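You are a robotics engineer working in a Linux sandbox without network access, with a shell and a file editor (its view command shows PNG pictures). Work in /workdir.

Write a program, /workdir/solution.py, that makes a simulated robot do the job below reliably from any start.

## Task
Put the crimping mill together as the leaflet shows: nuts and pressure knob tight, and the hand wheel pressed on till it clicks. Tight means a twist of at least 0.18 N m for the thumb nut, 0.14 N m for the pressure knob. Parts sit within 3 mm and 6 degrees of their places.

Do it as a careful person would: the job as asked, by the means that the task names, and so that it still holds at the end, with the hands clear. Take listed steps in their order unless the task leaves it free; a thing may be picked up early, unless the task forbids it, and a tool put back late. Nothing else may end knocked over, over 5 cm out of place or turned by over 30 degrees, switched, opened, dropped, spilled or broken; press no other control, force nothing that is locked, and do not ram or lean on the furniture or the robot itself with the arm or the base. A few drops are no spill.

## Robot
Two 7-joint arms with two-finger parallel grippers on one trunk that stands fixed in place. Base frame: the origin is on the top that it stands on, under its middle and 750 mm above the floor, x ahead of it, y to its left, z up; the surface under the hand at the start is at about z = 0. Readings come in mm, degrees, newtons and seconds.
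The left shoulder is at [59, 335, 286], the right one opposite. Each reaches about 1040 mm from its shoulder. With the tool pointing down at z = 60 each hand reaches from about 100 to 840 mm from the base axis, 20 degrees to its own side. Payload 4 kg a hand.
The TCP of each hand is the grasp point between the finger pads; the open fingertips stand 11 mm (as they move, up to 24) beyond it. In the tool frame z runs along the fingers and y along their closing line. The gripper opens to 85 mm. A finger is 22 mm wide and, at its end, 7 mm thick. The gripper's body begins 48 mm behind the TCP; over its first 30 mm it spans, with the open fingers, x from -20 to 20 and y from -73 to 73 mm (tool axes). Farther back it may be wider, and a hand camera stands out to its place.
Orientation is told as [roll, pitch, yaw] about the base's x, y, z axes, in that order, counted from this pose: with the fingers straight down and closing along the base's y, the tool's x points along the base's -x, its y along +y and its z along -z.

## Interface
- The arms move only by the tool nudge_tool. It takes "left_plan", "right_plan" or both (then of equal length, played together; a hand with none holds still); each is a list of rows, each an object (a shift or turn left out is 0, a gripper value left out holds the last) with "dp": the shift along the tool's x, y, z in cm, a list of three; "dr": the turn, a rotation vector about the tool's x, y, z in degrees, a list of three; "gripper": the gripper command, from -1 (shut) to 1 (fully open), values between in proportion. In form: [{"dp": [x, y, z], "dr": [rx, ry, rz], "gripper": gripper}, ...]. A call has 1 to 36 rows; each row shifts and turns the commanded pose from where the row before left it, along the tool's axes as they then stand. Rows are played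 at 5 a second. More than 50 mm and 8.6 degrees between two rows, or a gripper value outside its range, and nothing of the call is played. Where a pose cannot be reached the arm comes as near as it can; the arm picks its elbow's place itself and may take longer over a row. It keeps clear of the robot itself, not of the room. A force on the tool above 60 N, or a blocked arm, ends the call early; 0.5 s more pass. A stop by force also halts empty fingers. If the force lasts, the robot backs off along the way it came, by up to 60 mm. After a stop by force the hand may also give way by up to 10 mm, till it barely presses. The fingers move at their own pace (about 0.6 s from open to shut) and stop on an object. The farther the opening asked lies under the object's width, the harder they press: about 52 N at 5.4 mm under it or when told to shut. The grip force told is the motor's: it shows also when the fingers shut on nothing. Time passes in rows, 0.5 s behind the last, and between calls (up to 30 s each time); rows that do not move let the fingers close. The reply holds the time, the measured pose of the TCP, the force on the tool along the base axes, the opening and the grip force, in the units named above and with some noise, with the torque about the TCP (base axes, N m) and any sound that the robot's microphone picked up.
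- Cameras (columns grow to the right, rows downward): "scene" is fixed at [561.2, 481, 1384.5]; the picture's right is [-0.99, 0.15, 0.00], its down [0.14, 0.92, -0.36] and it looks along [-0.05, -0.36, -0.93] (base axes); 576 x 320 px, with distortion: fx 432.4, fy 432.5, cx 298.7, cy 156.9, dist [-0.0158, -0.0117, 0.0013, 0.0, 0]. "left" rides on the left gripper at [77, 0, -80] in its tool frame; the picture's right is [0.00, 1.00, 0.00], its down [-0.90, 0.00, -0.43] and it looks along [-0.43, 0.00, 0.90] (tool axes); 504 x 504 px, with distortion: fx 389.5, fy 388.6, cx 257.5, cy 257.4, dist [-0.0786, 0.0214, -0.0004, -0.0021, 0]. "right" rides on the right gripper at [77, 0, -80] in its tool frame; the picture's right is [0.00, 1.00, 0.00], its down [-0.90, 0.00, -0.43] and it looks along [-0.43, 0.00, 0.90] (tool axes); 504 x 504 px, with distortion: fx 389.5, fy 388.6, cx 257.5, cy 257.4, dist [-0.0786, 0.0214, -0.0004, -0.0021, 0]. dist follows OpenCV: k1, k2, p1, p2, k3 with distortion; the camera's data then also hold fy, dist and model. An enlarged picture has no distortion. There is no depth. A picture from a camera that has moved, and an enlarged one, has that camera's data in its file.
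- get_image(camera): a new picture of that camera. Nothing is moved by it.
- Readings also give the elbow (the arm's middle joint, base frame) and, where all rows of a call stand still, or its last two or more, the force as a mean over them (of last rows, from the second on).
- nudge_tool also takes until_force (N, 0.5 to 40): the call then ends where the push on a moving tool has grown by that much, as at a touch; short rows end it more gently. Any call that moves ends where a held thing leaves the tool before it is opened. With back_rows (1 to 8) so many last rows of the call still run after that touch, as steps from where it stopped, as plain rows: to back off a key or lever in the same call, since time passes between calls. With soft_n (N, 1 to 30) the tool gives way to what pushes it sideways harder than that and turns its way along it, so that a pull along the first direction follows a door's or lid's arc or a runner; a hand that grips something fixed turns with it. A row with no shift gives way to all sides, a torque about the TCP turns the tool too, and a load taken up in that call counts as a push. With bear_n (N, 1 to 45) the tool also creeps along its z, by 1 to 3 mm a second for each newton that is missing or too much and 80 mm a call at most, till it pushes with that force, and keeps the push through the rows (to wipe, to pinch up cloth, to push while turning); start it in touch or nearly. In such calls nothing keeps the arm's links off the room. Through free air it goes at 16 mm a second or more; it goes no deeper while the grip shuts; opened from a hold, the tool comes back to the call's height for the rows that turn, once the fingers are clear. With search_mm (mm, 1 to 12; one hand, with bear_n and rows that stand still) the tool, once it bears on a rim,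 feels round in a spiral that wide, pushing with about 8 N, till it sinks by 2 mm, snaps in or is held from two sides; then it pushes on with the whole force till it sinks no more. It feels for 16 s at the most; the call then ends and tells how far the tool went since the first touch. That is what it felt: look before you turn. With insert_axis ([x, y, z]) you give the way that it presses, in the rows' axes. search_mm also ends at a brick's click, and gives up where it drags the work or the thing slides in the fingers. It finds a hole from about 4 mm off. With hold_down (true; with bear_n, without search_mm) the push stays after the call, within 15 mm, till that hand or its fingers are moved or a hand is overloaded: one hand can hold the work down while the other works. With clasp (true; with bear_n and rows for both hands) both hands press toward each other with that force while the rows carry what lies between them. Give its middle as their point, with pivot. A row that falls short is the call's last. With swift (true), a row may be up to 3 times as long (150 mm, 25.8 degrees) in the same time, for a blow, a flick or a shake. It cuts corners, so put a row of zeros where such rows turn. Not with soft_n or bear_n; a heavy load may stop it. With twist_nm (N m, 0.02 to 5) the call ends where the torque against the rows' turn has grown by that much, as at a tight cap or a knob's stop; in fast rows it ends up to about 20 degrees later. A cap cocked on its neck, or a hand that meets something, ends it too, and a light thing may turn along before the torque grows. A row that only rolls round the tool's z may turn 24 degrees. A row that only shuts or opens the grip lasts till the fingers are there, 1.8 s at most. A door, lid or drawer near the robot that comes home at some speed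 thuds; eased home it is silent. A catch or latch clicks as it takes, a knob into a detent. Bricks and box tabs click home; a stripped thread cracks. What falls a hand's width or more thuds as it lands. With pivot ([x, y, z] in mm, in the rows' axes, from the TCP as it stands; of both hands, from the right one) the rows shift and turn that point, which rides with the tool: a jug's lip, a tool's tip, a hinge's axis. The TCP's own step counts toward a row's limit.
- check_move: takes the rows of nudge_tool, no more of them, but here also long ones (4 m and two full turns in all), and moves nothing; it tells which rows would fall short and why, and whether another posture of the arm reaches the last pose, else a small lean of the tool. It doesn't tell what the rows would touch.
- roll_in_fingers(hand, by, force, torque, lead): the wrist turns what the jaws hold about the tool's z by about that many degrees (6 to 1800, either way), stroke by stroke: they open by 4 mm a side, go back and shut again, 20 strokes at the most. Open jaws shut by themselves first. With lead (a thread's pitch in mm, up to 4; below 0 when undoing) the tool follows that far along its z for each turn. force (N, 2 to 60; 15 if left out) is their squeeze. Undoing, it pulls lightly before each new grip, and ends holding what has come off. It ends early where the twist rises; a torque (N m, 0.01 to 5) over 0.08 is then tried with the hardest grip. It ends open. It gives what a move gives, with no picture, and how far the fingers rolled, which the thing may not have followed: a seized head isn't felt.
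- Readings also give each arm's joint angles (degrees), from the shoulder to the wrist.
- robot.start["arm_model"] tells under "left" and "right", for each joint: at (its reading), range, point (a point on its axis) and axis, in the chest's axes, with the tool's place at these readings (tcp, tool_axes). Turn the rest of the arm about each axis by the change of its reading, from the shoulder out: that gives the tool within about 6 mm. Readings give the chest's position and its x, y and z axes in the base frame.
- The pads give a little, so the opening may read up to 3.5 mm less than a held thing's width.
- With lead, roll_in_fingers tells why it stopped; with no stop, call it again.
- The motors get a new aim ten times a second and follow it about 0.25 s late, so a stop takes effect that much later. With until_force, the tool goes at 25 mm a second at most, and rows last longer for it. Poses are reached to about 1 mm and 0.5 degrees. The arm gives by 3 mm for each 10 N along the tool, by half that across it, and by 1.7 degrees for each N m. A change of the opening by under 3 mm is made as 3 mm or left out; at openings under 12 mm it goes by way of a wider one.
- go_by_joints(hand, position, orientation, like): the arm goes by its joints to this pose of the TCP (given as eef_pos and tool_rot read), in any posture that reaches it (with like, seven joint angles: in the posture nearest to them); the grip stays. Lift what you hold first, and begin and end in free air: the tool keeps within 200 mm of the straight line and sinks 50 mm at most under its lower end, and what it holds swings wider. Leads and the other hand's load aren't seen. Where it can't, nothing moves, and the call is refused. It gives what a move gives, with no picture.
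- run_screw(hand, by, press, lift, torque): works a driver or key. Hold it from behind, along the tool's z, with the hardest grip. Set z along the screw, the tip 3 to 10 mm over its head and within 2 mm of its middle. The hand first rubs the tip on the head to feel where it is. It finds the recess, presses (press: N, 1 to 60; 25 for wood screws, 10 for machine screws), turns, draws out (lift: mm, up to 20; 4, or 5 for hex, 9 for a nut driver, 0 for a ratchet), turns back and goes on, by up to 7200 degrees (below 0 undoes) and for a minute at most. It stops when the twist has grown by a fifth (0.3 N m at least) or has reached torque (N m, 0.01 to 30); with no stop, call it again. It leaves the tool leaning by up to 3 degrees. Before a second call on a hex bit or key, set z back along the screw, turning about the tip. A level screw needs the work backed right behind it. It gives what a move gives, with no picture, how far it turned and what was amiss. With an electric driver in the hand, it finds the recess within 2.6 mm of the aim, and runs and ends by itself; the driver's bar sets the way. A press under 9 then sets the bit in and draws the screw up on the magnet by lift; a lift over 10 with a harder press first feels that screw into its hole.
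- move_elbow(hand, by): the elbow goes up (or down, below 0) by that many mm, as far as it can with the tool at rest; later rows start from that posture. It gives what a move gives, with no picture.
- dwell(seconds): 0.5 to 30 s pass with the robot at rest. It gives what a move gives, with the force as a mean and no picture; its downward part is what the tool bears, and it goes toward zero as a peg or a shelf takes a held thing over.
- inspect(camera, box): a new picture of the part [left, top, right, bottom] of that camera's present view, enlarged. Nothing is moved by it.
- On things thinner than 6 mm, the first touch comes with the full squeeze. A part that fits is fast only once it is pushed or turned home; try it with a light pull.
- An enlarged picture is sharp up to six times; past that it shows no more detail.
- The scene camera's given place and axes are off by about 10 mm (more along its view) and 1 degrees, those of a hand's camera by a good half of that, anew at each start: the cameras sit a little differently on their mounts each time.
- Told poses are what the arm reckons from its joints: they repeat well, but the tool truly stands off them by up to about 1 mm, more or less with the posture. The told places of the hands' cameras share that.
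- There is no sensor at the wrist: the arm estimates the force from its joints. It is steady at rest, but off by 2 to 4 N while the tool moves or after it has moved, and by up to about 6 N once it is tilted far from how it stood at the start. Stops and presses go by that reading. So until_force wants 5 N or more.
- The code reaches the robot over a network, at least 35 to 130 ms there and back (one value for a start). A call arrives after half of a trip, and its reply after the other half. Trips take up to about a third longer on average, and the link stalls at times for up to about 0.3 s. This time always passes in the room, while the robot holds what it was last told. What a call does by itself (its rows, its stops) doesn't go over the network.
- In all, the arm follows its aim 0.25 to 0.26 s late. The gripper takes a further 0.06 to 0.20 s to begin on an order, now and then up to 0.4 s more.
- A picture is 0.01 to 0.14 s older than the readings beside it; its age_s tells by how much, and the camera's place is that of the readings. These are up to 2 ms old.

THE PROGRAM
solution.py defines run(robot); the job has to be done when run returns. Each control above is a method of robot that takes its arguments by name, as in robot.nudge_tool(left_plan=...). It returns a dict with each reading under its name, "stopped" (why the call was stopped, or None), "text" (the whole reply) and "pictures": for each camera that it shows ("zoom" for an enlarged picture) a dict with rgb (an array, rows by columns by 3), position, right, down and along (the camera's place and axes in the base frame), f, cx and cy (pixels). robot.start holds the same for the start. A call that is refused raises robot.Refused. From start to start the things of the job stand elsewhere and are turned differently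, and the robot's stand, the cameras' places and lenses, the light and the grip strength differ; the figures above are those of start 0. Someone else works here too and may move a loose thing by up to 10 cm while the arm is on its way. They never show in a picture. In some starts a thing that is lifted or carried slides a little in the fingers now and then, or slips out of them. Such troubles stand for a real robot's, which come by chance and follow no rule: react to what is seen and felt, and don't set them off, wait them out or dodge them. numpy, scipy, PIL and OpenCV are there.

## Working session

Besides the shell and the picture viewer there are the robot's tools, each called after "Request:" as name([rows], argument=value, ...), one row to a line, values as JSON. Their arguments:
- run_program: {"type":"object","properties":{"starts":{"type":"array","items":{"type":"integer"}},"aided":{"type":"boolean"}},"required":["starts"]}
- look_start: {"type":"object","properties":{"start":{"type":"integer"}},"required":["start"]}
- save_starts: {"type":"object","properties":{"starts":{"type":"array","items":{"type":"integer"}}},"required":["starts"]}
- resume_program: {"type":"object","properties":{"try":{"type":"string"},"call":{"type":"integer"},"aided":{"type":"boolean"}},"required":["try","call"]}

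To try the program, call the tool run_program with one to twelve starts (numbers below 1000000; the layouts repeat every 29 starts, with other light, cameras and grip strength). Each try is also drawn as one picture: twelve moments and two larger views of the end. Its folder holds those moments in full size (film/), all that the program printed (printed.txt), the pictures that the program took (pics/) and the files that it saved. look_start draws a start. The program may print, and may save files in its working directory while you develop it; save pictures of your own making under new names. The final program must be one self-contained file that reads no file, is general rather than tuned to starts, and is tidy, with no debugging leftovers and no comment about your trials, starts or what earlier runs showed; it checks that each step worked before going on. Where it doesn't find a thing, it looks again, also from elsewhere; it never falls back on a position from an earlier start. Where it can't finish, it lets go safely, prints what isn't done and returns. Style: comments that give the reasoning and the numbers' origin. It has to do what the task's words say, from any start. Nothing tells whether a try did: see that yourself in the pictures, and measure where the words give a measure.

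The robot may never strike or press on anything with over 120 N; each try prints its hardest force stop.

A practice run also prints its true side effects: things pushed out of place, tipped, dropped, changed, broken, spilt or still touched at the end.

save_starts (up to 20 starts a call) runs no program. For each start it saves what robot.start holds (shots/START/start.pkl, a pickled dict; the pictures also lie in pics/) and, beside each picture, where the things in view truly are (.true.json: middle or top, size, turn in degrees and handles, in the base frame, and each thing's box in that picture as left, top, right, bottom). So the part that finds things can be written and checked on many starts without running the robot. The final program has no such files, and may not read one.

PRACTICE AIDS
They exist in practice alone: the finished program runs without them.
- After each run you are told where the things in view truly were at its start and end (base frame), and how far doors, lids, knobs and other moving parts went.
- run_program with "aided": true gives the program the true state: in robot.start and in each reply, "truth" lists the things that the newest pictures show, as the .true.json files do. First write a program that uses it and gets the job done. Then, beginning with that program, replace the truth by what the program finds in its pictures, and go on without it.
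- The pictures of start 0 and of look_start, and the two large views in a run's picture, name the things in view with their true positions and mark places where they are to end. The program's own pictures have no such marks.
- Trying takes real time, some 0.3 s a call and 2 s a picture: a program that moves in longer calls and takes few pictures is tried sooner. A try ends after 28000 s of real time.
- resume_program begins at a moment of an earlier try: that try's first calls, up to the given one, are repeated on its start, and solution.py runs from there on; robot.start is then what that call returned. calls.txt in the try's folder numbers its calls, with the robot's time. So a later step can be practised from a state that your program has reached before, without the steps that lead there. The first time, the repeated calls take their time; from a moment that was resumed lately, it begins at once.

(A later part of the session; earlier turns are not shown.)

Request:
run_program(starts=[58,59,60,62,64,68,73,74,77,80,82,84])

```text
start 58: the program ran to its end; ended at 1681 s after 806 calls; force stops 0; side effects: none; picture: runs/029_start58/film.png
truly, at the start (base frame, mm): mill frame middle [434.0, -98.0, 55.0], turned 158.0 degrees; low bearing middle [667.0, -142.0, 11.0], turned -153.0 degrees; low bearing middle [603.0, -192.0, 11.0], turned 96.0 degrees; middle bearing middle [771.0, -179.0, 19.0], turned -14.0 degrees; middle bearing middle [604.0, -124.0, 19.0], turned -136.0 degrees; top bearing middle [687.0, -96.0, 14.0], turned 91.0 degrees; top bearing middle [712.0, -240.0, 14.0], turned -44.0 degrees; lower roller middle [615.0, -276.0, 25.0], turned -135.0 degrees; upper roller middle [576.0, -332.0, 25.0], turned -135.0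 degrees; pressure bar middle [246.0, 107.0, 18.0], turned 133.0 degrees; top yoke middle [190.0, 56.0, 18.0], turned 133.0 degrees; feed table middle [304.0, 154.0, 25.0], turned 133.0 degrees; delivery table middle [354.0, 200.0, 25.0], turned 133.0 degrees; paper guide middle [880.0, -252.0, 10.0], turned -32.0 degrees; paper guide middle [763.0, -261.0, 15.0], turned -57.0 degrees; thumb nut middle [307.0, 266.0, 13.0], turned 157.0 degrees
truly, at the end (base frame, mm): mill frame middle [434.0, -98.0, 55.0], turned 158.0 degrees; low bearing middle [489.0, -120.0, 28.0], turned 158.0 degrees; middle bearing middle [378.0, -75.0, 48.0], turned -22.0 degrees; middle bearing middle [489.0, -120.0, 48.0], turned 158.0 degrees; top bearing middle [378.0, -75.0, 71.0], turned -22.0 degrees; top bearing middle [489.0, -120.0, 71.0], turned -22.0 degrees; lower roller middle [436.0, -99.0, 34.0], turned 68.0 degrees; upper roller middle [426.0, -95.0, 61.0], turned 68.0 degrees; pressure bar middle [433.0, -98.0, 84.0], turned 158.0 degrees; top yoke middle [434.0, -98.0, 94.0], turned 158.0 degrees; feed table middle [414.0, -146.0, 26.0], turned -22.0 degrees; delivery table middle [453.0, -49.0, 26.0], turned -22.0 degrees; paper guide middle [391.0, -140.0, 51.0], turned 158.0 degrees; paper guide middle [435.0, -158.0, 51.0], turned -22.0 degrees; thumb nut middle [482.0, -139.0, 105.0], turned -175.0 degrees; thumb nut middle [386.0, -57.0, 105.0], turned 130.0 degrees
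[254] Trying again: the paper guide stops 4.7 mm short of its seat.
[529] Trying again: the top bearing isn't seen in its seat.
[806] missing [] 1680.9 3511

start 59: the program ran to its end; ended at 601 s after 251 calls; force stops 0; side effects: none; picture: runs/029_start59/film.png
truly, at the start (base frame, mm): mill frame middle [445.0, -24.0, 55.0], turned 99.0 degrees; low bearing middle [591.0, -267.0, 11.0], turned -167.0 degrees; low bearing middle [467.0, -309.0, 11.0], turned 78.0 degrees; middle bearing middle [537.0, -270.0, 19.0], turned -97.0 degrees; middle bearing middle [592.0, -316.0, 19.0], turned 13.0 degrees; top bearing middle [570.0, -417.0, 14.0], turned -52.0 degrees; top bearing middle [515.0, -401.0, 14.0], turned 102.0 degrees; lower roller middle [429.0, -352.0, 25.0], turned -173.0 degrees; upper roller middle [364.0, -371.0, 25.0], turned -173.0 degrees; pressure bar middle [454.0, 210.0, 18.0], turned 90.0 degrees; top yoke middle [379.0, 210.0, 18.0], turned 90.0 degrees; feed table middle [529.0, 205.0, 25.0], turned 90.0 degrees; delivery table middle [597.0, 205.0, 25.0], turned 90.0 degrees; paper guide middle [550.0, -351.0, 15.0], turned -24.0 degrees; paper guide middle [594.0, -480.0, 10.0], turned -83.0 degrees; thumb nut middle [506.0, 288.0, 13.0], turned 1.0 degrees
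truly, at the end (base frame, mm): mill frame middle [445.0, -24.0, 55.0], turned 99.0 degrees; low bearing middle [591.0, -267.0, 11.0], turned -167.0 degrees; low bearing middle [467.0, -309.0, 11.0], turned 78.0 degrees; middle bearing middle [537.0, -270.0, 19.0], turned -97.0 degrees; middle bearing middle [592.0, -316.0, 19.0], turned 13.0 degrees; top bearing middle [570.0, -417.0, 14.0], turned -52.0 degrees; top bearing middle [515.0, -401.0, 14.0], turned 102.0 degrees; lower roller middle [429.0, -352.0, 25.0], turned -173.0 degrees; upper roller middle [364.0, -371.0, 25.0], turned -173.0 degrees; pressure bar middle [454.0, 210.0, 18.0], turned 90.0 degrees; top yoke middle [379.0, 210.0, 18.0], turned 90.0 degrees; feed table middle [560.0, -150.0, 20.0], turned 0.0 degrees; delivery table middle [597.0, 205.0, 25.0], turned 90.0 degrees; paper guide middle [550.0, -351.0, 15.0], turned -24.0 degrees; paper guide middle [594.0, -480.0, 10.0], turned -83.0 degrees; thumb nut middle [506.0, 288.0, 13.0], turned 1.0 degrees
[93] Trying again: the left hand was stopped on its way: stopped in row 19 (left hand): the held thing left the tool; the commanded pose is now the measured one.
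[141] Trying again: no grip is found for the feed table.
[161] Trying again: no grip is found for the feed table.
[183] Trying again: no grip is found for the feed table.
[203] Trying again: no grip is found for the feed table.
[224] Trying again: no grip is found for the feed table.
[245] Stopped: no grip is found for the feed table
[251] missing ['feed table', 'delivery table', 'paper guide', 'paper guide', 'low bearing', 'low bearing', 'lower roller', 'middle bearing', 'middle bearing', 'upper roller', 'top bear 601.0 1469

start 60: the program ran to its end; ended at 1450 s after 599 calls; force stops 0; side effects: none; picture: runs/029_start60/film.png
truly, at the start (base frame, mm): mill frame middle [477.0, -14.0, 55.0], turned 20.0 degrees; low bearing middle [676.0, -118.0, 11.0], turned 175.0 degrees; low bearing middle [746.0, -203.0, 11.0], turned -130.0 degrees; middle bearing middle [728.0, -164.0, 19.0], turned 126.0 degrees; middle bearing middle [672.0, -185.0, 19.0], turned 113.0 degrees; top bearing middle [766.0, -239.0, 14.0], turned 121.0 degrees; top bearing middle [710.0, -259.0, 14.0], turned 136.0 degrees; lower roller middle [611.0, -266.0, 25.0], turned -139.0 degrees; upper roller middle [568.0, -318.0, 25.0], turned -139.0 degrees; pressure bar middle [258.0, 122.0, 18.0], turned 137.0 degrees; top yoke middle [207.0, 67.0, 18.0], turned 137.0 degrees; feed table middle [313.0, 174.0, 25.0], turned 137.0 degrees; delivery table middle [359.0, 224.0, 25.0], turned 137.0 degrees; paper guide middle [722.0, -300.0, 15.0], turned 106.0 degrees; paper guide middle [794.0, -342.0, 4.0], turned -41.0 degrees; thumb nut middle [288.0, 327.0, 13.0], turned 17.0 degrees
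truly, at the end (base frame, mm): mill frame middle [477.0, -14.0, 55.0], turned 20.0 degrees; low bearing middle [533.0, 7.0, 28.0], turned -160.0 degrees; low bearing middle [420.0, -34.0, 28.0], turned 20.0 degrees; middle bearing middle [533.0, 7.0, 48.0], turned -160.0 degrees; middle bearing middle [420.0, -34.0, 48.0], turned -161.0 degrees; top bearing middle [420.0, -34.0, 71.0], turned -161.0 degrees; lower roller middle [472.0, -15.0, 34.0], turned 110.0 degrees; upper roller middle [483.0, -11.0, 61.0], turned -71.0 degrees; pressure bar middle [477.0, -14.0, 84.0], turned 20.0 degrees; top yoke middle [477.0, -13.0, 94.0], turned -160.0 degrees; feed table middle [459.0, 35.0, 26.0], turned -160.0 degrees; delivery table middle [494.0, -63.0, 26.0], turned -160.0 degrees; paper guide middle [436.0, 30.0, 51.0], turned -160.0 degrees; paper guide middle [481.0, 46.0, 51.0], turned 20.0 degrees; thumb nut middle [413.0, -15.0, 105.0], turned 76.0 degrees; thumb nut middle [540.0, -13.0, 105.0], turned -140.0 degrees
[599] missing [] 1449.7 3113

start 62: the program ran to its end; ended at 2195 s after 1017 calls; force stops 0; side effects: none; picture: runs/029_start62/film.png
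truly, at the start (base frame, mm): mill frame middle [434.0, -94.0, 55.0], turned 136.0 degrees; low bearing middle [619.0, -193.0, 11.0], turned 109.0 degrees; low bearing middle [734.0, -161.0, 11.0], turned -173.0 degrees; middle bearing middle [818.0, -159.0, 14.0], turned -44.0 degrees; middle bearing middle [663.0, -131.0, 19.0], turned 115.0 degrees; top bearing middle [774.0, -249.0, 14.0], turned -170.0 degrees; top bearing middle [857.0, -275.0, 9.0], turned 137.0 degrees; lower roller middle [615.0, -276.0, 25.0], turned -135.0 degrees; upper roller middle [576.0, -332.0, 25.0], turned -135.0 degrees; pressure bar middle [258.0, 109.0, 18.0], turned 131.0 degrees; top yoke middle [201.0, 60.0, 18.0], turned 131.0 degrees; feed table middle [318.0, 155.0, 25.0], turned 131.0 degrees; delivery table middle [369.0, 200.0, 25.0], turned 131.0 degrees; paper guide middle [760.0, -122.0, 10.0], turned -127.0 degrees; paper guide middle [668.0, -206.0, 15.0], turned 129.0 degrees; thumb nut middle [282.0, 339.0, 13.0], turned 23.0 degrees
truly, at the end (base frame, mm): mill frame middle [434.0, -94.0, 55.0], turned 136.0 degrees; low bearing middle [619.0, -193.0, 11.0], turned 109.0 degrees; low bearing middle [734.0, -161.0, 11.0], turned -173.0 degrees; middle bearing middle [818.0, -159.0, 14.0], turned -44.0 degrees; middle bearing middle [663.0, -131.0, 19.0], turned 115.0 degrees; top bearing middle [774.0, -249.0, 14.0], turned -170.0 degrees; top bearing middle [857.0, -275.0, 9.0], turned 137.0 degrees; lower roller middle [615.0, -276.0, 25.0], turned -135.0 degrees; upper roller middle [576.0, -332.0, 25.0], turned -135.0 degrees; pressure bar middle [258.0, 109.0, 18.0], turned 131.0 degrees; top yoke middle [201.0, 60.0, 18.0], turned 131.0 degrees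; feed table middle [406.0, -124.0, 30.0], turned -44.0 degrees; delivery table middle [369.0, 200.0, 25.0], turned 131.0 degrees; paper guide middle [760.0, -122.0, 10.0], turned -127.0 degrees; paper guide middle [668.0, -206.0, 15.0], turned 129.0 degrees; thumb nut middle [282.0, 339.0, 13.0], turned 23.0 degrees
[107] Trying again: the feed table has left the fingers.
[248] Trying again: nudge_tool was refused: row 1 steps farther than a row can; nothing moved.
[400] Trying again: nudge_tool was refused: row 1 steps farther than a row can; nothing moved.
[552] Trying again: nudge_tool was refused: row 1 steps farther than a row can; nothing moved.
[702] Trying again: nudge_tool was refused: row 1 steps farther than a row can; nothing moved.
[853] Trying again: nudge_tool was refused: row 1 steps farther than a row can; nothing moved.
[1004] Stopped: nudge_tool was refused: row 1 steps farther than a row can; nothing moved
[1011] missing ['feed table', 'delivery table', 'paper guide', 'paper guide', 'low bearing', 'low bearing', 'lower roller', 'middle bearing', 'middle bearing', 'upper roller', 'top bear 2194.9 3848

start 64: the program ran to its end; ended at 555 s after 305 calls; force stops 0; side effects: none; picture: runs/029_start64/film.png
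truly, at the start (base frame, mm): mill frame middle [582.0, -204.0, 55.0], turned -128.0 degrees; low bearing middle [692.0, -420.0, 6.0], turned -4.0 degrees; low bearing middle [574.0, -487.0, 11.0], turned 76.0 degrees; middle bearing middle [651.0, -475.0, 19.0], turned -7.0 degrees; middle bearing middle [605.0, -423.0, 19.0], turned -135.0 degrees; top bearing middle [649.0, -532.0, 14.0], turned 57.0 degrees; top bearing middle [564.0, -611.0, 16.0], turned -164.0 degrees; lower roller middle [483.0, -457.0, 25.0], turned -177.0 degrees; upper roller middle [417.0, -471.0, 25.0], turned -177.0 degrees; pressure bar middle [501.0, 46.0, 18.0], turned 87.0 degrees; top yoke middle [427.0, 49.0, 18.0], turned 87.0 degrees; feed table middle [624.0, 143.0, 25.0], turned 20.0 degrees; delivery table middle [606.0, 50.0, 25.0], turned -178.0 degrees; paper guide middle [548.0, -543.0, 15.0], turned 30.0 degrees; paper guide middle [655.0, -386.0, 15.0], turned 86.0 degrees; thumb nut middle [674.0, 259.0, 8.0], turned 8.0 degrees
truly, at the end (base frame, mm): mill frame middle [582.0, -204.0, 55.0], turned -128.0 degrees; low bearing middle [692.0, -420.0, 6.0], turned -4.0 degrees; low bearing middle [619.0, -157.0, 28.0], turned -128.0 degrees; middle bearing middle [651.0, -475.0, 19.0], turned -7.0 degrees; middle bearing middle [605.0, -423.0, 19.0], turned -135.0 degrees; top bearing middle [649.0, -532.0, 14.0], turned 57.0 degrees; top bearing middle [564.0, -611.0, 16.0], turned -164.0 degrees; lower roller middle [483.0, -457.0, 25.0], turned -177.0 degrees; upper roller middle [417.0, -471.0, 25.0], turned -177.0 degrees; pressure bar middle [501.0, 46.0, 18.0], turned 87.0 degrees; top yoke middle [427.0, 49.0, 18.0], turned 87.0 degrees; feed table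 middle [623.0, -236.0, 26.0], turned 52.0 degrees; delivery table middle [541.0, -172.0, 26.0], turned -128.0 degrees; paper guide middle [610.0, -257.0, 51.0], turned 52.0 degrees; paper guide middle [640.0, -219.0, 51.0], turned 52.0 degrees; thumb nut middle [674.0, 259.0, 8.0], turned 8.0 degrees
[205] Trying again: the fingers met something on their way down to the low bearing.
[217] Trying again: the fingers met something on their way down to the low bearing.
[233] Trying again: the fingers met something on their way down to the low bearing.
[249] Trying again: the fingers met something on their way down to the low bearing.
[266] Trying again: the fingers met something on their way down to the low bearing.
[282] Trying again: the fingers met something on their way down to the low bearing.
[299] Stopped: the fingers met something on their way down to the low bearing
[305] missing ['low bearing', 'lower roller', 'middle bearing', 'middle bearing', 'upper roller', 'top bearing', 'top bearing', 'pressure bar', 'yoke', 'thumb nut', 'thumb nut', 'press 555.3 1355

start 68: the program ran to its end; ended at 638 s after 269 calls; force stops 0; side effects: none; picture: runs/029_start68/film.png
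truly, at the start (base frame, mm): mill frame middle [499.0, 21.0, 55.0], turned -138.0 degrees; low bearing middle [601.0, -204.0, 11.0], turned 174.0 degrees; low bearing middle [564.0, -312.0, 11.0], turned -10.0 degrees; middle bearing middle [631.0, -311.0, 19.0], turned -133.0 degrees; middle bearing middle [671.0, -347.0, 19.0], turned 1.0 degrees; top bearing middle [694.0, -263.0, 15.0], turned 87.0 degrees; top bearing middle [548.0, -372.0, 14.0], turned 30.0 degrees; lower roller middle [491.0, -287.0, 25.0], turned 178.0 degrees; upper roller middle [424.0, -296.0, 25.0], turned 178.0 degrees; pressure bar middle [504.0, 260.0, 18.0], turned 90.0 degrees; top yoke middle [429.0, 260.0, 18.0], turned 90.0 degrees; feed table middle [672.0, 369.0, 23.0], turned 155.0 degrees; delivery table middle [606.0, 252.0, 25.0], turned -148.0 degrees; paper guide middle [554.0, -195.0, 15.0], turned -79.0 degrees; paper guide middle [655.0, -396.0, 15.0], turned -141.0 degrees; thumb nut middle [551.0, 453.0, 8.0], turned 111.0 degrees
truly, at the end (base frame, mm): mill frame middle [499.0, 21.0, 55.0], turned -138.0 degrees; low bearing middle [601.0, -204.0, 11.0], turned 174.0 degrees; low bearing middle [564.0, -312.0, 11.0], turned -10.0 degrees; middle bearing middle [631.0, -311.0, 19.0], turned -133.0 degrees; middle bearing middle [671.0, -347.0, 19.0], turned 1.0 degrees; top bearing middle [694.0, -263.0, 15.0], turned 87.0 degrees; top bearing middle [548.0, -372.0, 14.0], turned 30.0 degrees; lower roller middle [491.0, -287.0, 25.0], turned 178.0 degrees; upper roller middle [424.0, -296.0, 25.0], turned 178.0 degrees; pressure bar middle [504.0, 260.0, 18.0], turned 90.0 degrees; top yoke middle [429.0, 260.0, 18.0], turned 90.0 degrees; feed table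 middle [611.0, -101.0, 20.0], turned 90.0 degrees; delivery table middle [606.0, 252.0, 25.0], turned -148.0 degrees; paper guide middle [554.0, -195.0, 15.0], turned -79.0 degrees; paper guide middle [655.0, -396.0, 15.0], turned -141.0 degrees; thumb nut middle [551.0, 453.0, 8.0], turned 111.0 degrees
[108] Trying again: the feed table has left the fingers.
[151] Trying again: no grip is found for the feed table.
[175] Trying again: no grip is found for the feed table.
[197] Trying again: no grip is found for the feed table.
[219] Trying again: no grip is found for the feed table.
[241] Trying again: no grip is found for the feed table.
[263] Stopped: no grip is found for the feed table
[269] missing ['feed table', 'delivery table', 'paper guide', 'paper guide', 'low bearing', 'low bearing', 'lower roller', 'middle bearing', 'middle bearing', 'upper roller', 'top bear 637.9 1624

start 73: the program ran to its end; ended at 1510 s after 633 calls; force stops 0; side effects: none; picture: runs/029_start73/film.png
truly, at the start (base frame, mm): mill frame middle [494.0, 24.0, 55.0], turned -146.0 degrees; low bearing middle [358.0, -190.0, 11.0], turned 131.0 degrees; low bearing middle [295.0, -164.0, 11.0], turned -73.0 degrees; middle bearing middle [313.0, -241.0, 19.0], turned -71.0 degrees; middle bearing middle [198.0, -283.0, 19.0], turned 47.0 degrees; top bearing middle [250.0, -295.0, 14.0], turned 21.0 degrees; top bearing middle [164.0, -233.0, 14.0], turned 37.0 degrees; lower roller middle [178.0, -128.0, 25.0], turned 137.0 degrees; upper roller middle [122.0, -90.0, 25.0], turned 137.0 degrees; pressure bar middle [582.0, 248.0, 18.0], turned 47.0 degrees; top yoke middle [527.0, 298.0, 18.0], turned 47.0 degrees; feed table middle [633.0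, 193.0, 25.0], turned 47.0 degrees; delivery table middle [776.0, 219.0, 23.0], turned -53.0 degrees; paper guide middle [300.0, -336.0, 10.0], turned -32.0 degrees; paper guide middle [206.0, -229.0, 15.0], turned -129.0 degrees; thumb nut middle [770.0, 373.0, 8.0], turned 22.0 degrees
truly, at the end (base frame, mm): mill frame middle [494.0, 23.0, 55.0], turned -146.0 degrees; middle bearing middle [544.0, 57.0, 48.0], turned -146.0 degrees; top bearing middle [543.0, 57.0, 71.0], turned 34.0 degrees; upper roller middle [488.0, 20.0, 61.0], turned 124.0 degrees; pressure bar middle [493.0, 24.0, 84.0], turned -146.0 degrees; top yoke middle [494.0, 23.0, 94.0], turned -146.0 degrees; feed table middle [522.0, -20.0, 26.0], turned 34.0 degrees; delivery table middle [465.0, 67.0, 26.0], turned 34.0 degrees; paper guide middle [543.0, -9.0, 51.0], turned 34.0 degrees; paper guide middle [504.0, -35.0, 51.0], turned -146.0 degrees; thumb nut middle [555.0, 40.0, 105.0], turned -28.0 degrees; thumb nut middle [433.0, 7.0, 105.0], turned 150.0 degrees; pressure knob middle [494.0, 23.0, 106.0], turned 127.0 degrees; hand wheel middle [570.0, 75.0, 34.0], turned -62.0 degrees
[103] Trying again: the feed table isn't seen where it lay.
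[633] missing [] 1509.7 3265

start 74: the program ran to its end; ended at 1401 s after 599 calls; force stops 0; side effects: none; picture: runs/029_start74/film.png
truly, at the start (base frame, mm): mill frame middle [468.0, -10.0, 55.0], turned -5.0 degrees; low bearing middle [694.0, -200.0, 11.0], turned -174.0 degrees; low bearing middle [627.0, -220.0, 11.0], turned 129.0 degrees; middle bearing middle [697.0, -256.0, 19.0], turned 61.0 degrees; middle bearing middle [461.0, -290.0, 14.0], turned -23.0 degrees; top bearing middle [561.0, -174.0, 9.0], turned 138.0 degrees; top bearing middle [804.0, -210.0, 14.0], turned -72.0 degrees; lower roller middle [622.0, -289.0, 25.0], turned -130.0 degrees; upper roller middle [588.0, -348.0, 25.0], turned -130.0 degrees; pressure bar middle [243.0, 111.0, 18.0], turned 130.0 degrees; top yoke middle [186.0, 62.0, 18.0], turned 130.0 degrees; feed table middle [275.0, 166.0, 25.0], turned 123.0 degrees; delivery table middle [355.0, 200.0, 25.0], turned 130.0 degrees; paper guide middle [764.0, -240.0, 15.0], turned -9.0 degrees; paper guide middle [815.0, -283.0, 15.0], turned -34.0 degrees; thumb nut middle [255.0, 325.0, 13.0], turned 0.0 degrees
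truly, at the end (base frame, mm): mill frame middle [468.0, -10.0, 55.0], turned -5.0 degrees; low bearing middle [528.0, -15.0, 28.0], turned 175.0 degrees; middle bearing middle [409.0, -5.0, 48.0], turned -5.0 degrees; top bearing middle [408.0, -5.0, 71.0], turned 175.0 degrees; top bearing middle [528.0, -15.0, 71.0], turned -5.0 degrees; lower roller middle [466.0, -10.0, 34.0], turned -95.0 degrees; upper roller middle [475.0, -11.0, 61.0], turned -95.0 degrees; pressure bar middle [468.0, -11.0, 84.0], turned -5.0 degrees; top yoke middle [469.0, -10.0, 94.0], turned 175.0 degrees; feed table middle [472.0, 42.0, 26.0], turned 175.0 degrees; delivery table middle [464.0, -62.0, 26.0], turned 175.0 degrees; paper guide middle [496.0, 43.0, 51.0], turned -4.0 degrees; paper guide middle [449.0, 47.0, 51.0], turned -5.0 degrees; thumb nut middle [526.0, -35.0, 105.0], turned 110.0 degrees; thumb nut middle [410.0, 15.0, 105.0], turned 175.0 degrees; pressure knob middle [469.0, -10.0, 106.0], turned 39.0 degrees
[196] Trying again: the fingers shut to 0.0 mm on the low bearing, which is 18.8 mm wide.
[228] Trying again: the low bearing isn't seen where it lay.
[599] missing [] 1401.3 3241

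start 77: the program ran to its end; ended at 1519 s after 642 calls; force stops 0; side effects: none; picture: runs/029_start77/film.png
truly, at the start (base frame, mm): mill frame middle [462.0, -63.0, 55.0], turned -87.0 degrees; low bearing middle [708.0, -107.0, 11.0], turned 53.0 degrees; low bearing middle [717.0, -242.0, 11.0], turned -23.0 degrees; middle bearing middle [536.0, -189.0, 9.0], turned 136.0 degrees; middle bearing middle [753.0, -272.0, 19.0], turned 176.0 degrees; top bearing middle [467.0, -284.0, 9.0], turned 77.0 degrees; top bearing middle [667.0, -131.0, 14.0], turned -42.0 degrees; lower roller middle [638.0, -285.0, 25.0], turned -134.0 degrees; upper roller middle [599.0, -341.0, 25.0], turned -134.0 degrees; pressure bar middle [263.0, 110.0, 18.0], turned 139.0 degrees; top yoke middle [214.0, 54.0, 18.0], turned 139.0 degrees; feed table middle [316.0, 163.0, 25.0], turned 139.0 degrees; delivery table middle [361.0, 215.0, 25.0], turned 139.0 degrees; paper guide middle [759.0, -190.0, 15.0], turned 154.0 degrees; paper guide middle [819.0, -245.0, 15.0], turned 56.0 degrees; thumb nut middle [201.0, 206.0, 13.0], turned 49.0 degrees
truly, at the end (base frame, mm): mill frame middle [462.0, -63.0, 55.0], turned -87.0 degrees; low bearing middle [465.0, -123.0, 28.0], turned -87.0 degrees; middle bearing middle [465.0, -123.0, 48.0], turned 93.0 degrees; top bearing middle [465.0, -123.0, 71.0], turned -87.0 degrees; lower roller middle [462.0, -65.0, 34.0], turned 3.0 degrees; upper roller middle [462.0, -56.0, 61.0], turned 3.0 degrees; top yoke middle [462.0, -63.0, 94.0], turned 93.0 degrees; feed table middle [410.0, -65.0, 26.0], turned -87.0 degrees; delivery table middle [514.0, -60.0, 26.0], turned 93.0 degrees; thumb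 nut middle [445.0, -124.0, 105.0], turned -121.0 degrees; thumb nut middle [479.0, -2.0, 105.0], turned -117.0 degrees; pressure knob middle [462.0, -63.0, 106.0], turned 1.0 degrees; hand wheel middle [466.0, -155.0, 34.0], turned 3.0 degrees; mill leaflet middle [315.0, -343.0, 133.0], turned 134.0 degrees
[308] Trying again: the right hand was stopped on its way: stopped in row 33 (right hand): the arm was blocked (upper arm on something outside); the commanded pose is now the m
[333] Trying again: the middle bearing isn't seen where it lay.
[642] missing [] 1518.9 3236

start 80: the program ran to its end; ended at 560 s after 281 calls; force stops 0; side effects: none; picture: runs/029_start80/film.png
truly, at the start (base frame, mm): mill frame middle [502.0, -85.0, 55.0], turned -132.0 degrees; low bearing middle [617.0, -276.0, 11.0], turned -83.0 degrees; low bearing middle [558.0, -290.0, 11.0], turned -51.0 degrees; middle bearing middle [563.0, -361.0, 19.0], turned -136.0 degrees; middle bearing middle [609.0, -380.0, 19.0], turned -24.0 degrees; top bearing middle [666.0, -403.0, 14.0], turned 67.0 degrees; top bearing middle [561.0, -435.0, 14.0], turned 125.0 degrees; lower roller middle [497.0, -364.0, 25.0], turned -177.0 degrees; upper roller middle [430.0, -379.0, 25.0], turned -177.0 degrees; pressure bar middle [517.0, 137.0, 18.0], turned 91.0 degrees; top yoke middle [442.0, 135.0, 18.0], turned 91.0 degrees; feed table middle [650.0, 147.0, 25.0], turned -24.0 degrees; delivery table middle [616.0, 289.0, 23.0], turned -92.0 degrees; paper guide middle [645.0, -537.0, 4.0], turned 85.0 degrees; paper guide middle [624.0, -436.0, 15.0], turned -146.0 degrees; thumb nut middle [368.0, 218.0, 8.0], turned -140.0 degrees
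truly, at the end (base frame, mm): mill frame middle [502.0, -85.0, 55.0], turned -132.0 degrees; low bearing middle [617.0, -276.0, 11.0], turned -83.0 degrees; low bearing middle [558.0, -290.0, 11.0], turned -51.0 degrees; middle bearing middle [563.0, -361.0, 19.0], turned -136.0 degrees; middle bearing middle [609.0, -380.0, 19.0], turned -24.0 degrees; top bearing middle [666.0, -403.0, 14.0], turned 67.0 degrees; top bearing middle [561.0, -435.0, 14.0], turned 125.0 degrees; lower roller middle [497.0, -364.0, 25.0], turned -177.0 degrees; upper roller middle [430.0, -379.0, 25.0], turned -177.0 degrees; pressure bar middle [517.0, 137.0, 18.0], turned 91.0 degrees; top yoke middle [442.0, 135.0, 18.0], turned 91.0 degrees; feed table middle [463.0, -50.0, 26.0], turned -132.0 degrees; delivery table middle [625.0, -176.0, 20.0], turned 0.0 degrees; paper guide middle [645.0, -537.0, 4.0], turned 85.0 degrees; paper guide middle [624.0, -436.0, 15.0], turned -146.0 degrees; thumb nut middle [368.0, 218.0, 8.0], turned -140.0 degrees
[129] Trying again: the delivery table has left the fingers.
[174] Trying again: no grip is found for the delivery table.
[194] Trying again: no grip is found for the delivery table.
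[214] Trying again: no grip is found for the delivery table.
[234] Trying again: no grip is found for the delivery table.
[255] Trying again: no grip is found for the delivery table.
[275] Stopped: no grip is found for the delivery table
[281] missing ['delivery table', 'paper guide', 'paper guide', 'low bearing', 'low bearing', 'lower roller', 'middle bearing', 'middle bearing', 'upper roller', 'top bearing', 'top bea 560.0 1365

start 82: the simulator could not run this start; take another

start 84: the simulator could not run this start; take another
```

```bash
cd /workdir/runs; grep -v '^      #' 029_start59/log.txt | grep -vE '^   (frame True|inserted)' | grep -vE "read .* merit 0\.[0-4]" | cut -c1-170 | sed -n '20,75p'
```

```text
   read thumb nut merit 0.79 at [287.9 352.8   6.8] tilt 0
   recognise tray 0.95 [ 470.94 -375.45    1.64]
   recognise tray 0.97 [ 474.34 -371.01    1.13]
   read upper roller merit 0.68 at [ 361.9 -371.7   19.3] tilt 8
   read upper roller merit 0.77 at [ 362.8 -370.5   24.3] tilt 7
   read lower roller merit 0.75 at [ 428.3 -351.3   25. ] tilt 7
   read paper guide merit 0.88 at [ 549.2 -349.4   15.6] tilt 0
   read paper guide merit 0.70 at [ 592.5 -478.4   11.7] tilt 70
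   read paper guide merit 0.88 at [ 549.2 -349.5   15.6] tilt 0
   read low bearing merit 0.91 at [ 466.3 -307.2   11.1] tilt 1
   read low bearing merit 0.83 at [ 590.  -265.8   11.5] tilt 0
   read top bearing merit 0.91 at [ 569.5 -415.3   14.4] tilt 0
   read top bearing merit 0.83 at [ 514.2 -400.    14.2] tilt 0
   read top bearing merit 0.52 at [ 591.1 -314.8   14.4] tilt 0
   read middle bearing merit 0.81 at [ 536.1 -268.4   18.9] tilt 0
   read middle bearing merit 0.82 at [ 591.1 -314.9   19.2] tilt 0
   front -80.47473547132847
== feed table at call 81 t 191.4 real 904 cpu 182
   read feed table merit 0.89 at [528.6 205.5  25.5] tilt 0 moved [-0.14  0.6   0.35  0.46 -0.11 -0.05]
   plan feed table  left cost 0.0 drop 0.0 tilt 0 lean 0 hold 1.00
!! Trying again: the left hand was stopped on its way: stopped in row 19 (left hand): the held thing left the tool; the commanded pose is now the measured one.
== feed table at call 100 t 261.5 real 956 cpu 184
   read feed table merit 0.73 at [567.1  69.8  20.3] tilt 179
   sought feed table
   read feed table merit 0.65 at [566.4  69.4  20.5] tilt 180 moved [   0.64    0.74   -0.2     1.6     0.13 -179.89]
   plan feed table PARK [ 560. -150.   41.] right cost 51.8 drop 0.0 tilt 0 lean 0 hold 0.81
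   load firm 0.95 n 340 slid 0.95  moved [-0.14 -0.02  0.78  0.1  -0.07  0.28]
   read feed table merit 0.68 at [ 559.6 -149.3   20.8] tilt 180 moved [  0.9   -0.02  -0.05  -0.65   0.05 179.89]
   read feed table merit 0.69 at [ 559.8 -149.3   20.9] tilt 179 moved [  0.47   0.15  -0.07  -0.97  -0.55 179.93]
   read feed table merit 0.67 at [ 559.6 -149.1   20.5] tilt 180 moved [   0.41    0.3     0.68    1.01    0.44 -179.9 ]
!! Trying again: no grip is found for the feed table.
== feed table at call 149 t 369.8 real 1119 cpu 224
   read feed table merit 0.69 at [ 559.9 -149.1   20.5] tilt 179 moved [ 0.42  0.06  0.09  0.3  -0.54 -0.1 ]
   read feed table merit 0.68 at [ 559.8 -149.1   19.9] tilt 180 moved [-0.24 -0.02  1.16 -0.25  0.43  0.1 ]
   read feed table merit 0.67 at [ 559.7 -149.2   20.1] tilt 180 moved [-0.12  0.06  0.49 -0.05  0.04 -0.02]
!! Trying again: no grip is found for the feed table.
== feed table at call 171 t 420.0 real 1198 cpu 243
   read feed table merit 0.68 at [ 559.9 -149.    20. ] tilt 179 moved [ 0.51 -0.12  0.56  0.31 -0.59 -0.1 ]
   read feed table merit 0.69 at [ 559.7 -149.1   20.8] tilt 180 moved [-0.55  0.04  0.38 -0.34  0.73  0.11]
   read feed table merit 0.67 at [ 559.5 -149.2   20.3] tilt 180 moved [  -0.15    0.09    0.53    0.04    0.01 -180.  ]
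!! Trying again: no grip is found for the feed table.
== feed table at call 191 t 466.4 real 1273 cpu 263
   read feed table merit 0.70 at [ 559.8 -149.1   20. ] tilt 180 moved [-0.49  0.08  0.56 -0.21  0.47 -0.06]
   read feed table merit 0.70 at [ 559.6 -149.    21.3] tilt 180 moved [ 0.3   0.08 -0.35  0.14 -0.18  0.03]
   read feed table merit 0.68 at [ 559.6 -149.3   20.5] tilt 180 moved [ 0.06 -0.21  0.81  0.06 -0.16  0.03]
!! Trying again: no grip is found for the feed table.
== feed table at call 212 t 513.5 real 1340 cpu 281
   read feed table merit 0.68 at [ 559.7 -149.    20.6] tilt 180 moved [ -0.06   0.24  -0.08  -0.12   0.09 179.99]
   read feed table merit 0.67 at [ 559.5 -149.    20.1] tilt 180 moved [  -0.2    -0.07    0.57   -0.15   -0.08 -179.98]
   read feed table merit 0.71 at [ 559.8 -149.3   21.1] tilt 180 moved [ -0.49  -0.41  -0.49   0.76   0.11 179.96]
!! Trying again: no grip is found for the feed table.
== feed table at call 232 t 559.4 real 1412 cpu 299
   read feed table merit 0.68 at [ 559.8 -148.9   19.7] tilt 180 moved [-0.14 -0.5   1.42 -0.07  0.32  0.03]
   read feed table merit 0.67 at [ 559.5 -149.    19.8] tilt 180 moved [-0.34  0.17  0.81  0.08  0.09  0.  ]
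   read feed table merit 0.68 at [ 559.9 -149.1   20.4] tilt 179 moved [ 0.61  0.24  0.2   0.23 -0.48 -0.07]
!! Stopped: no grip is found for the feed table
```

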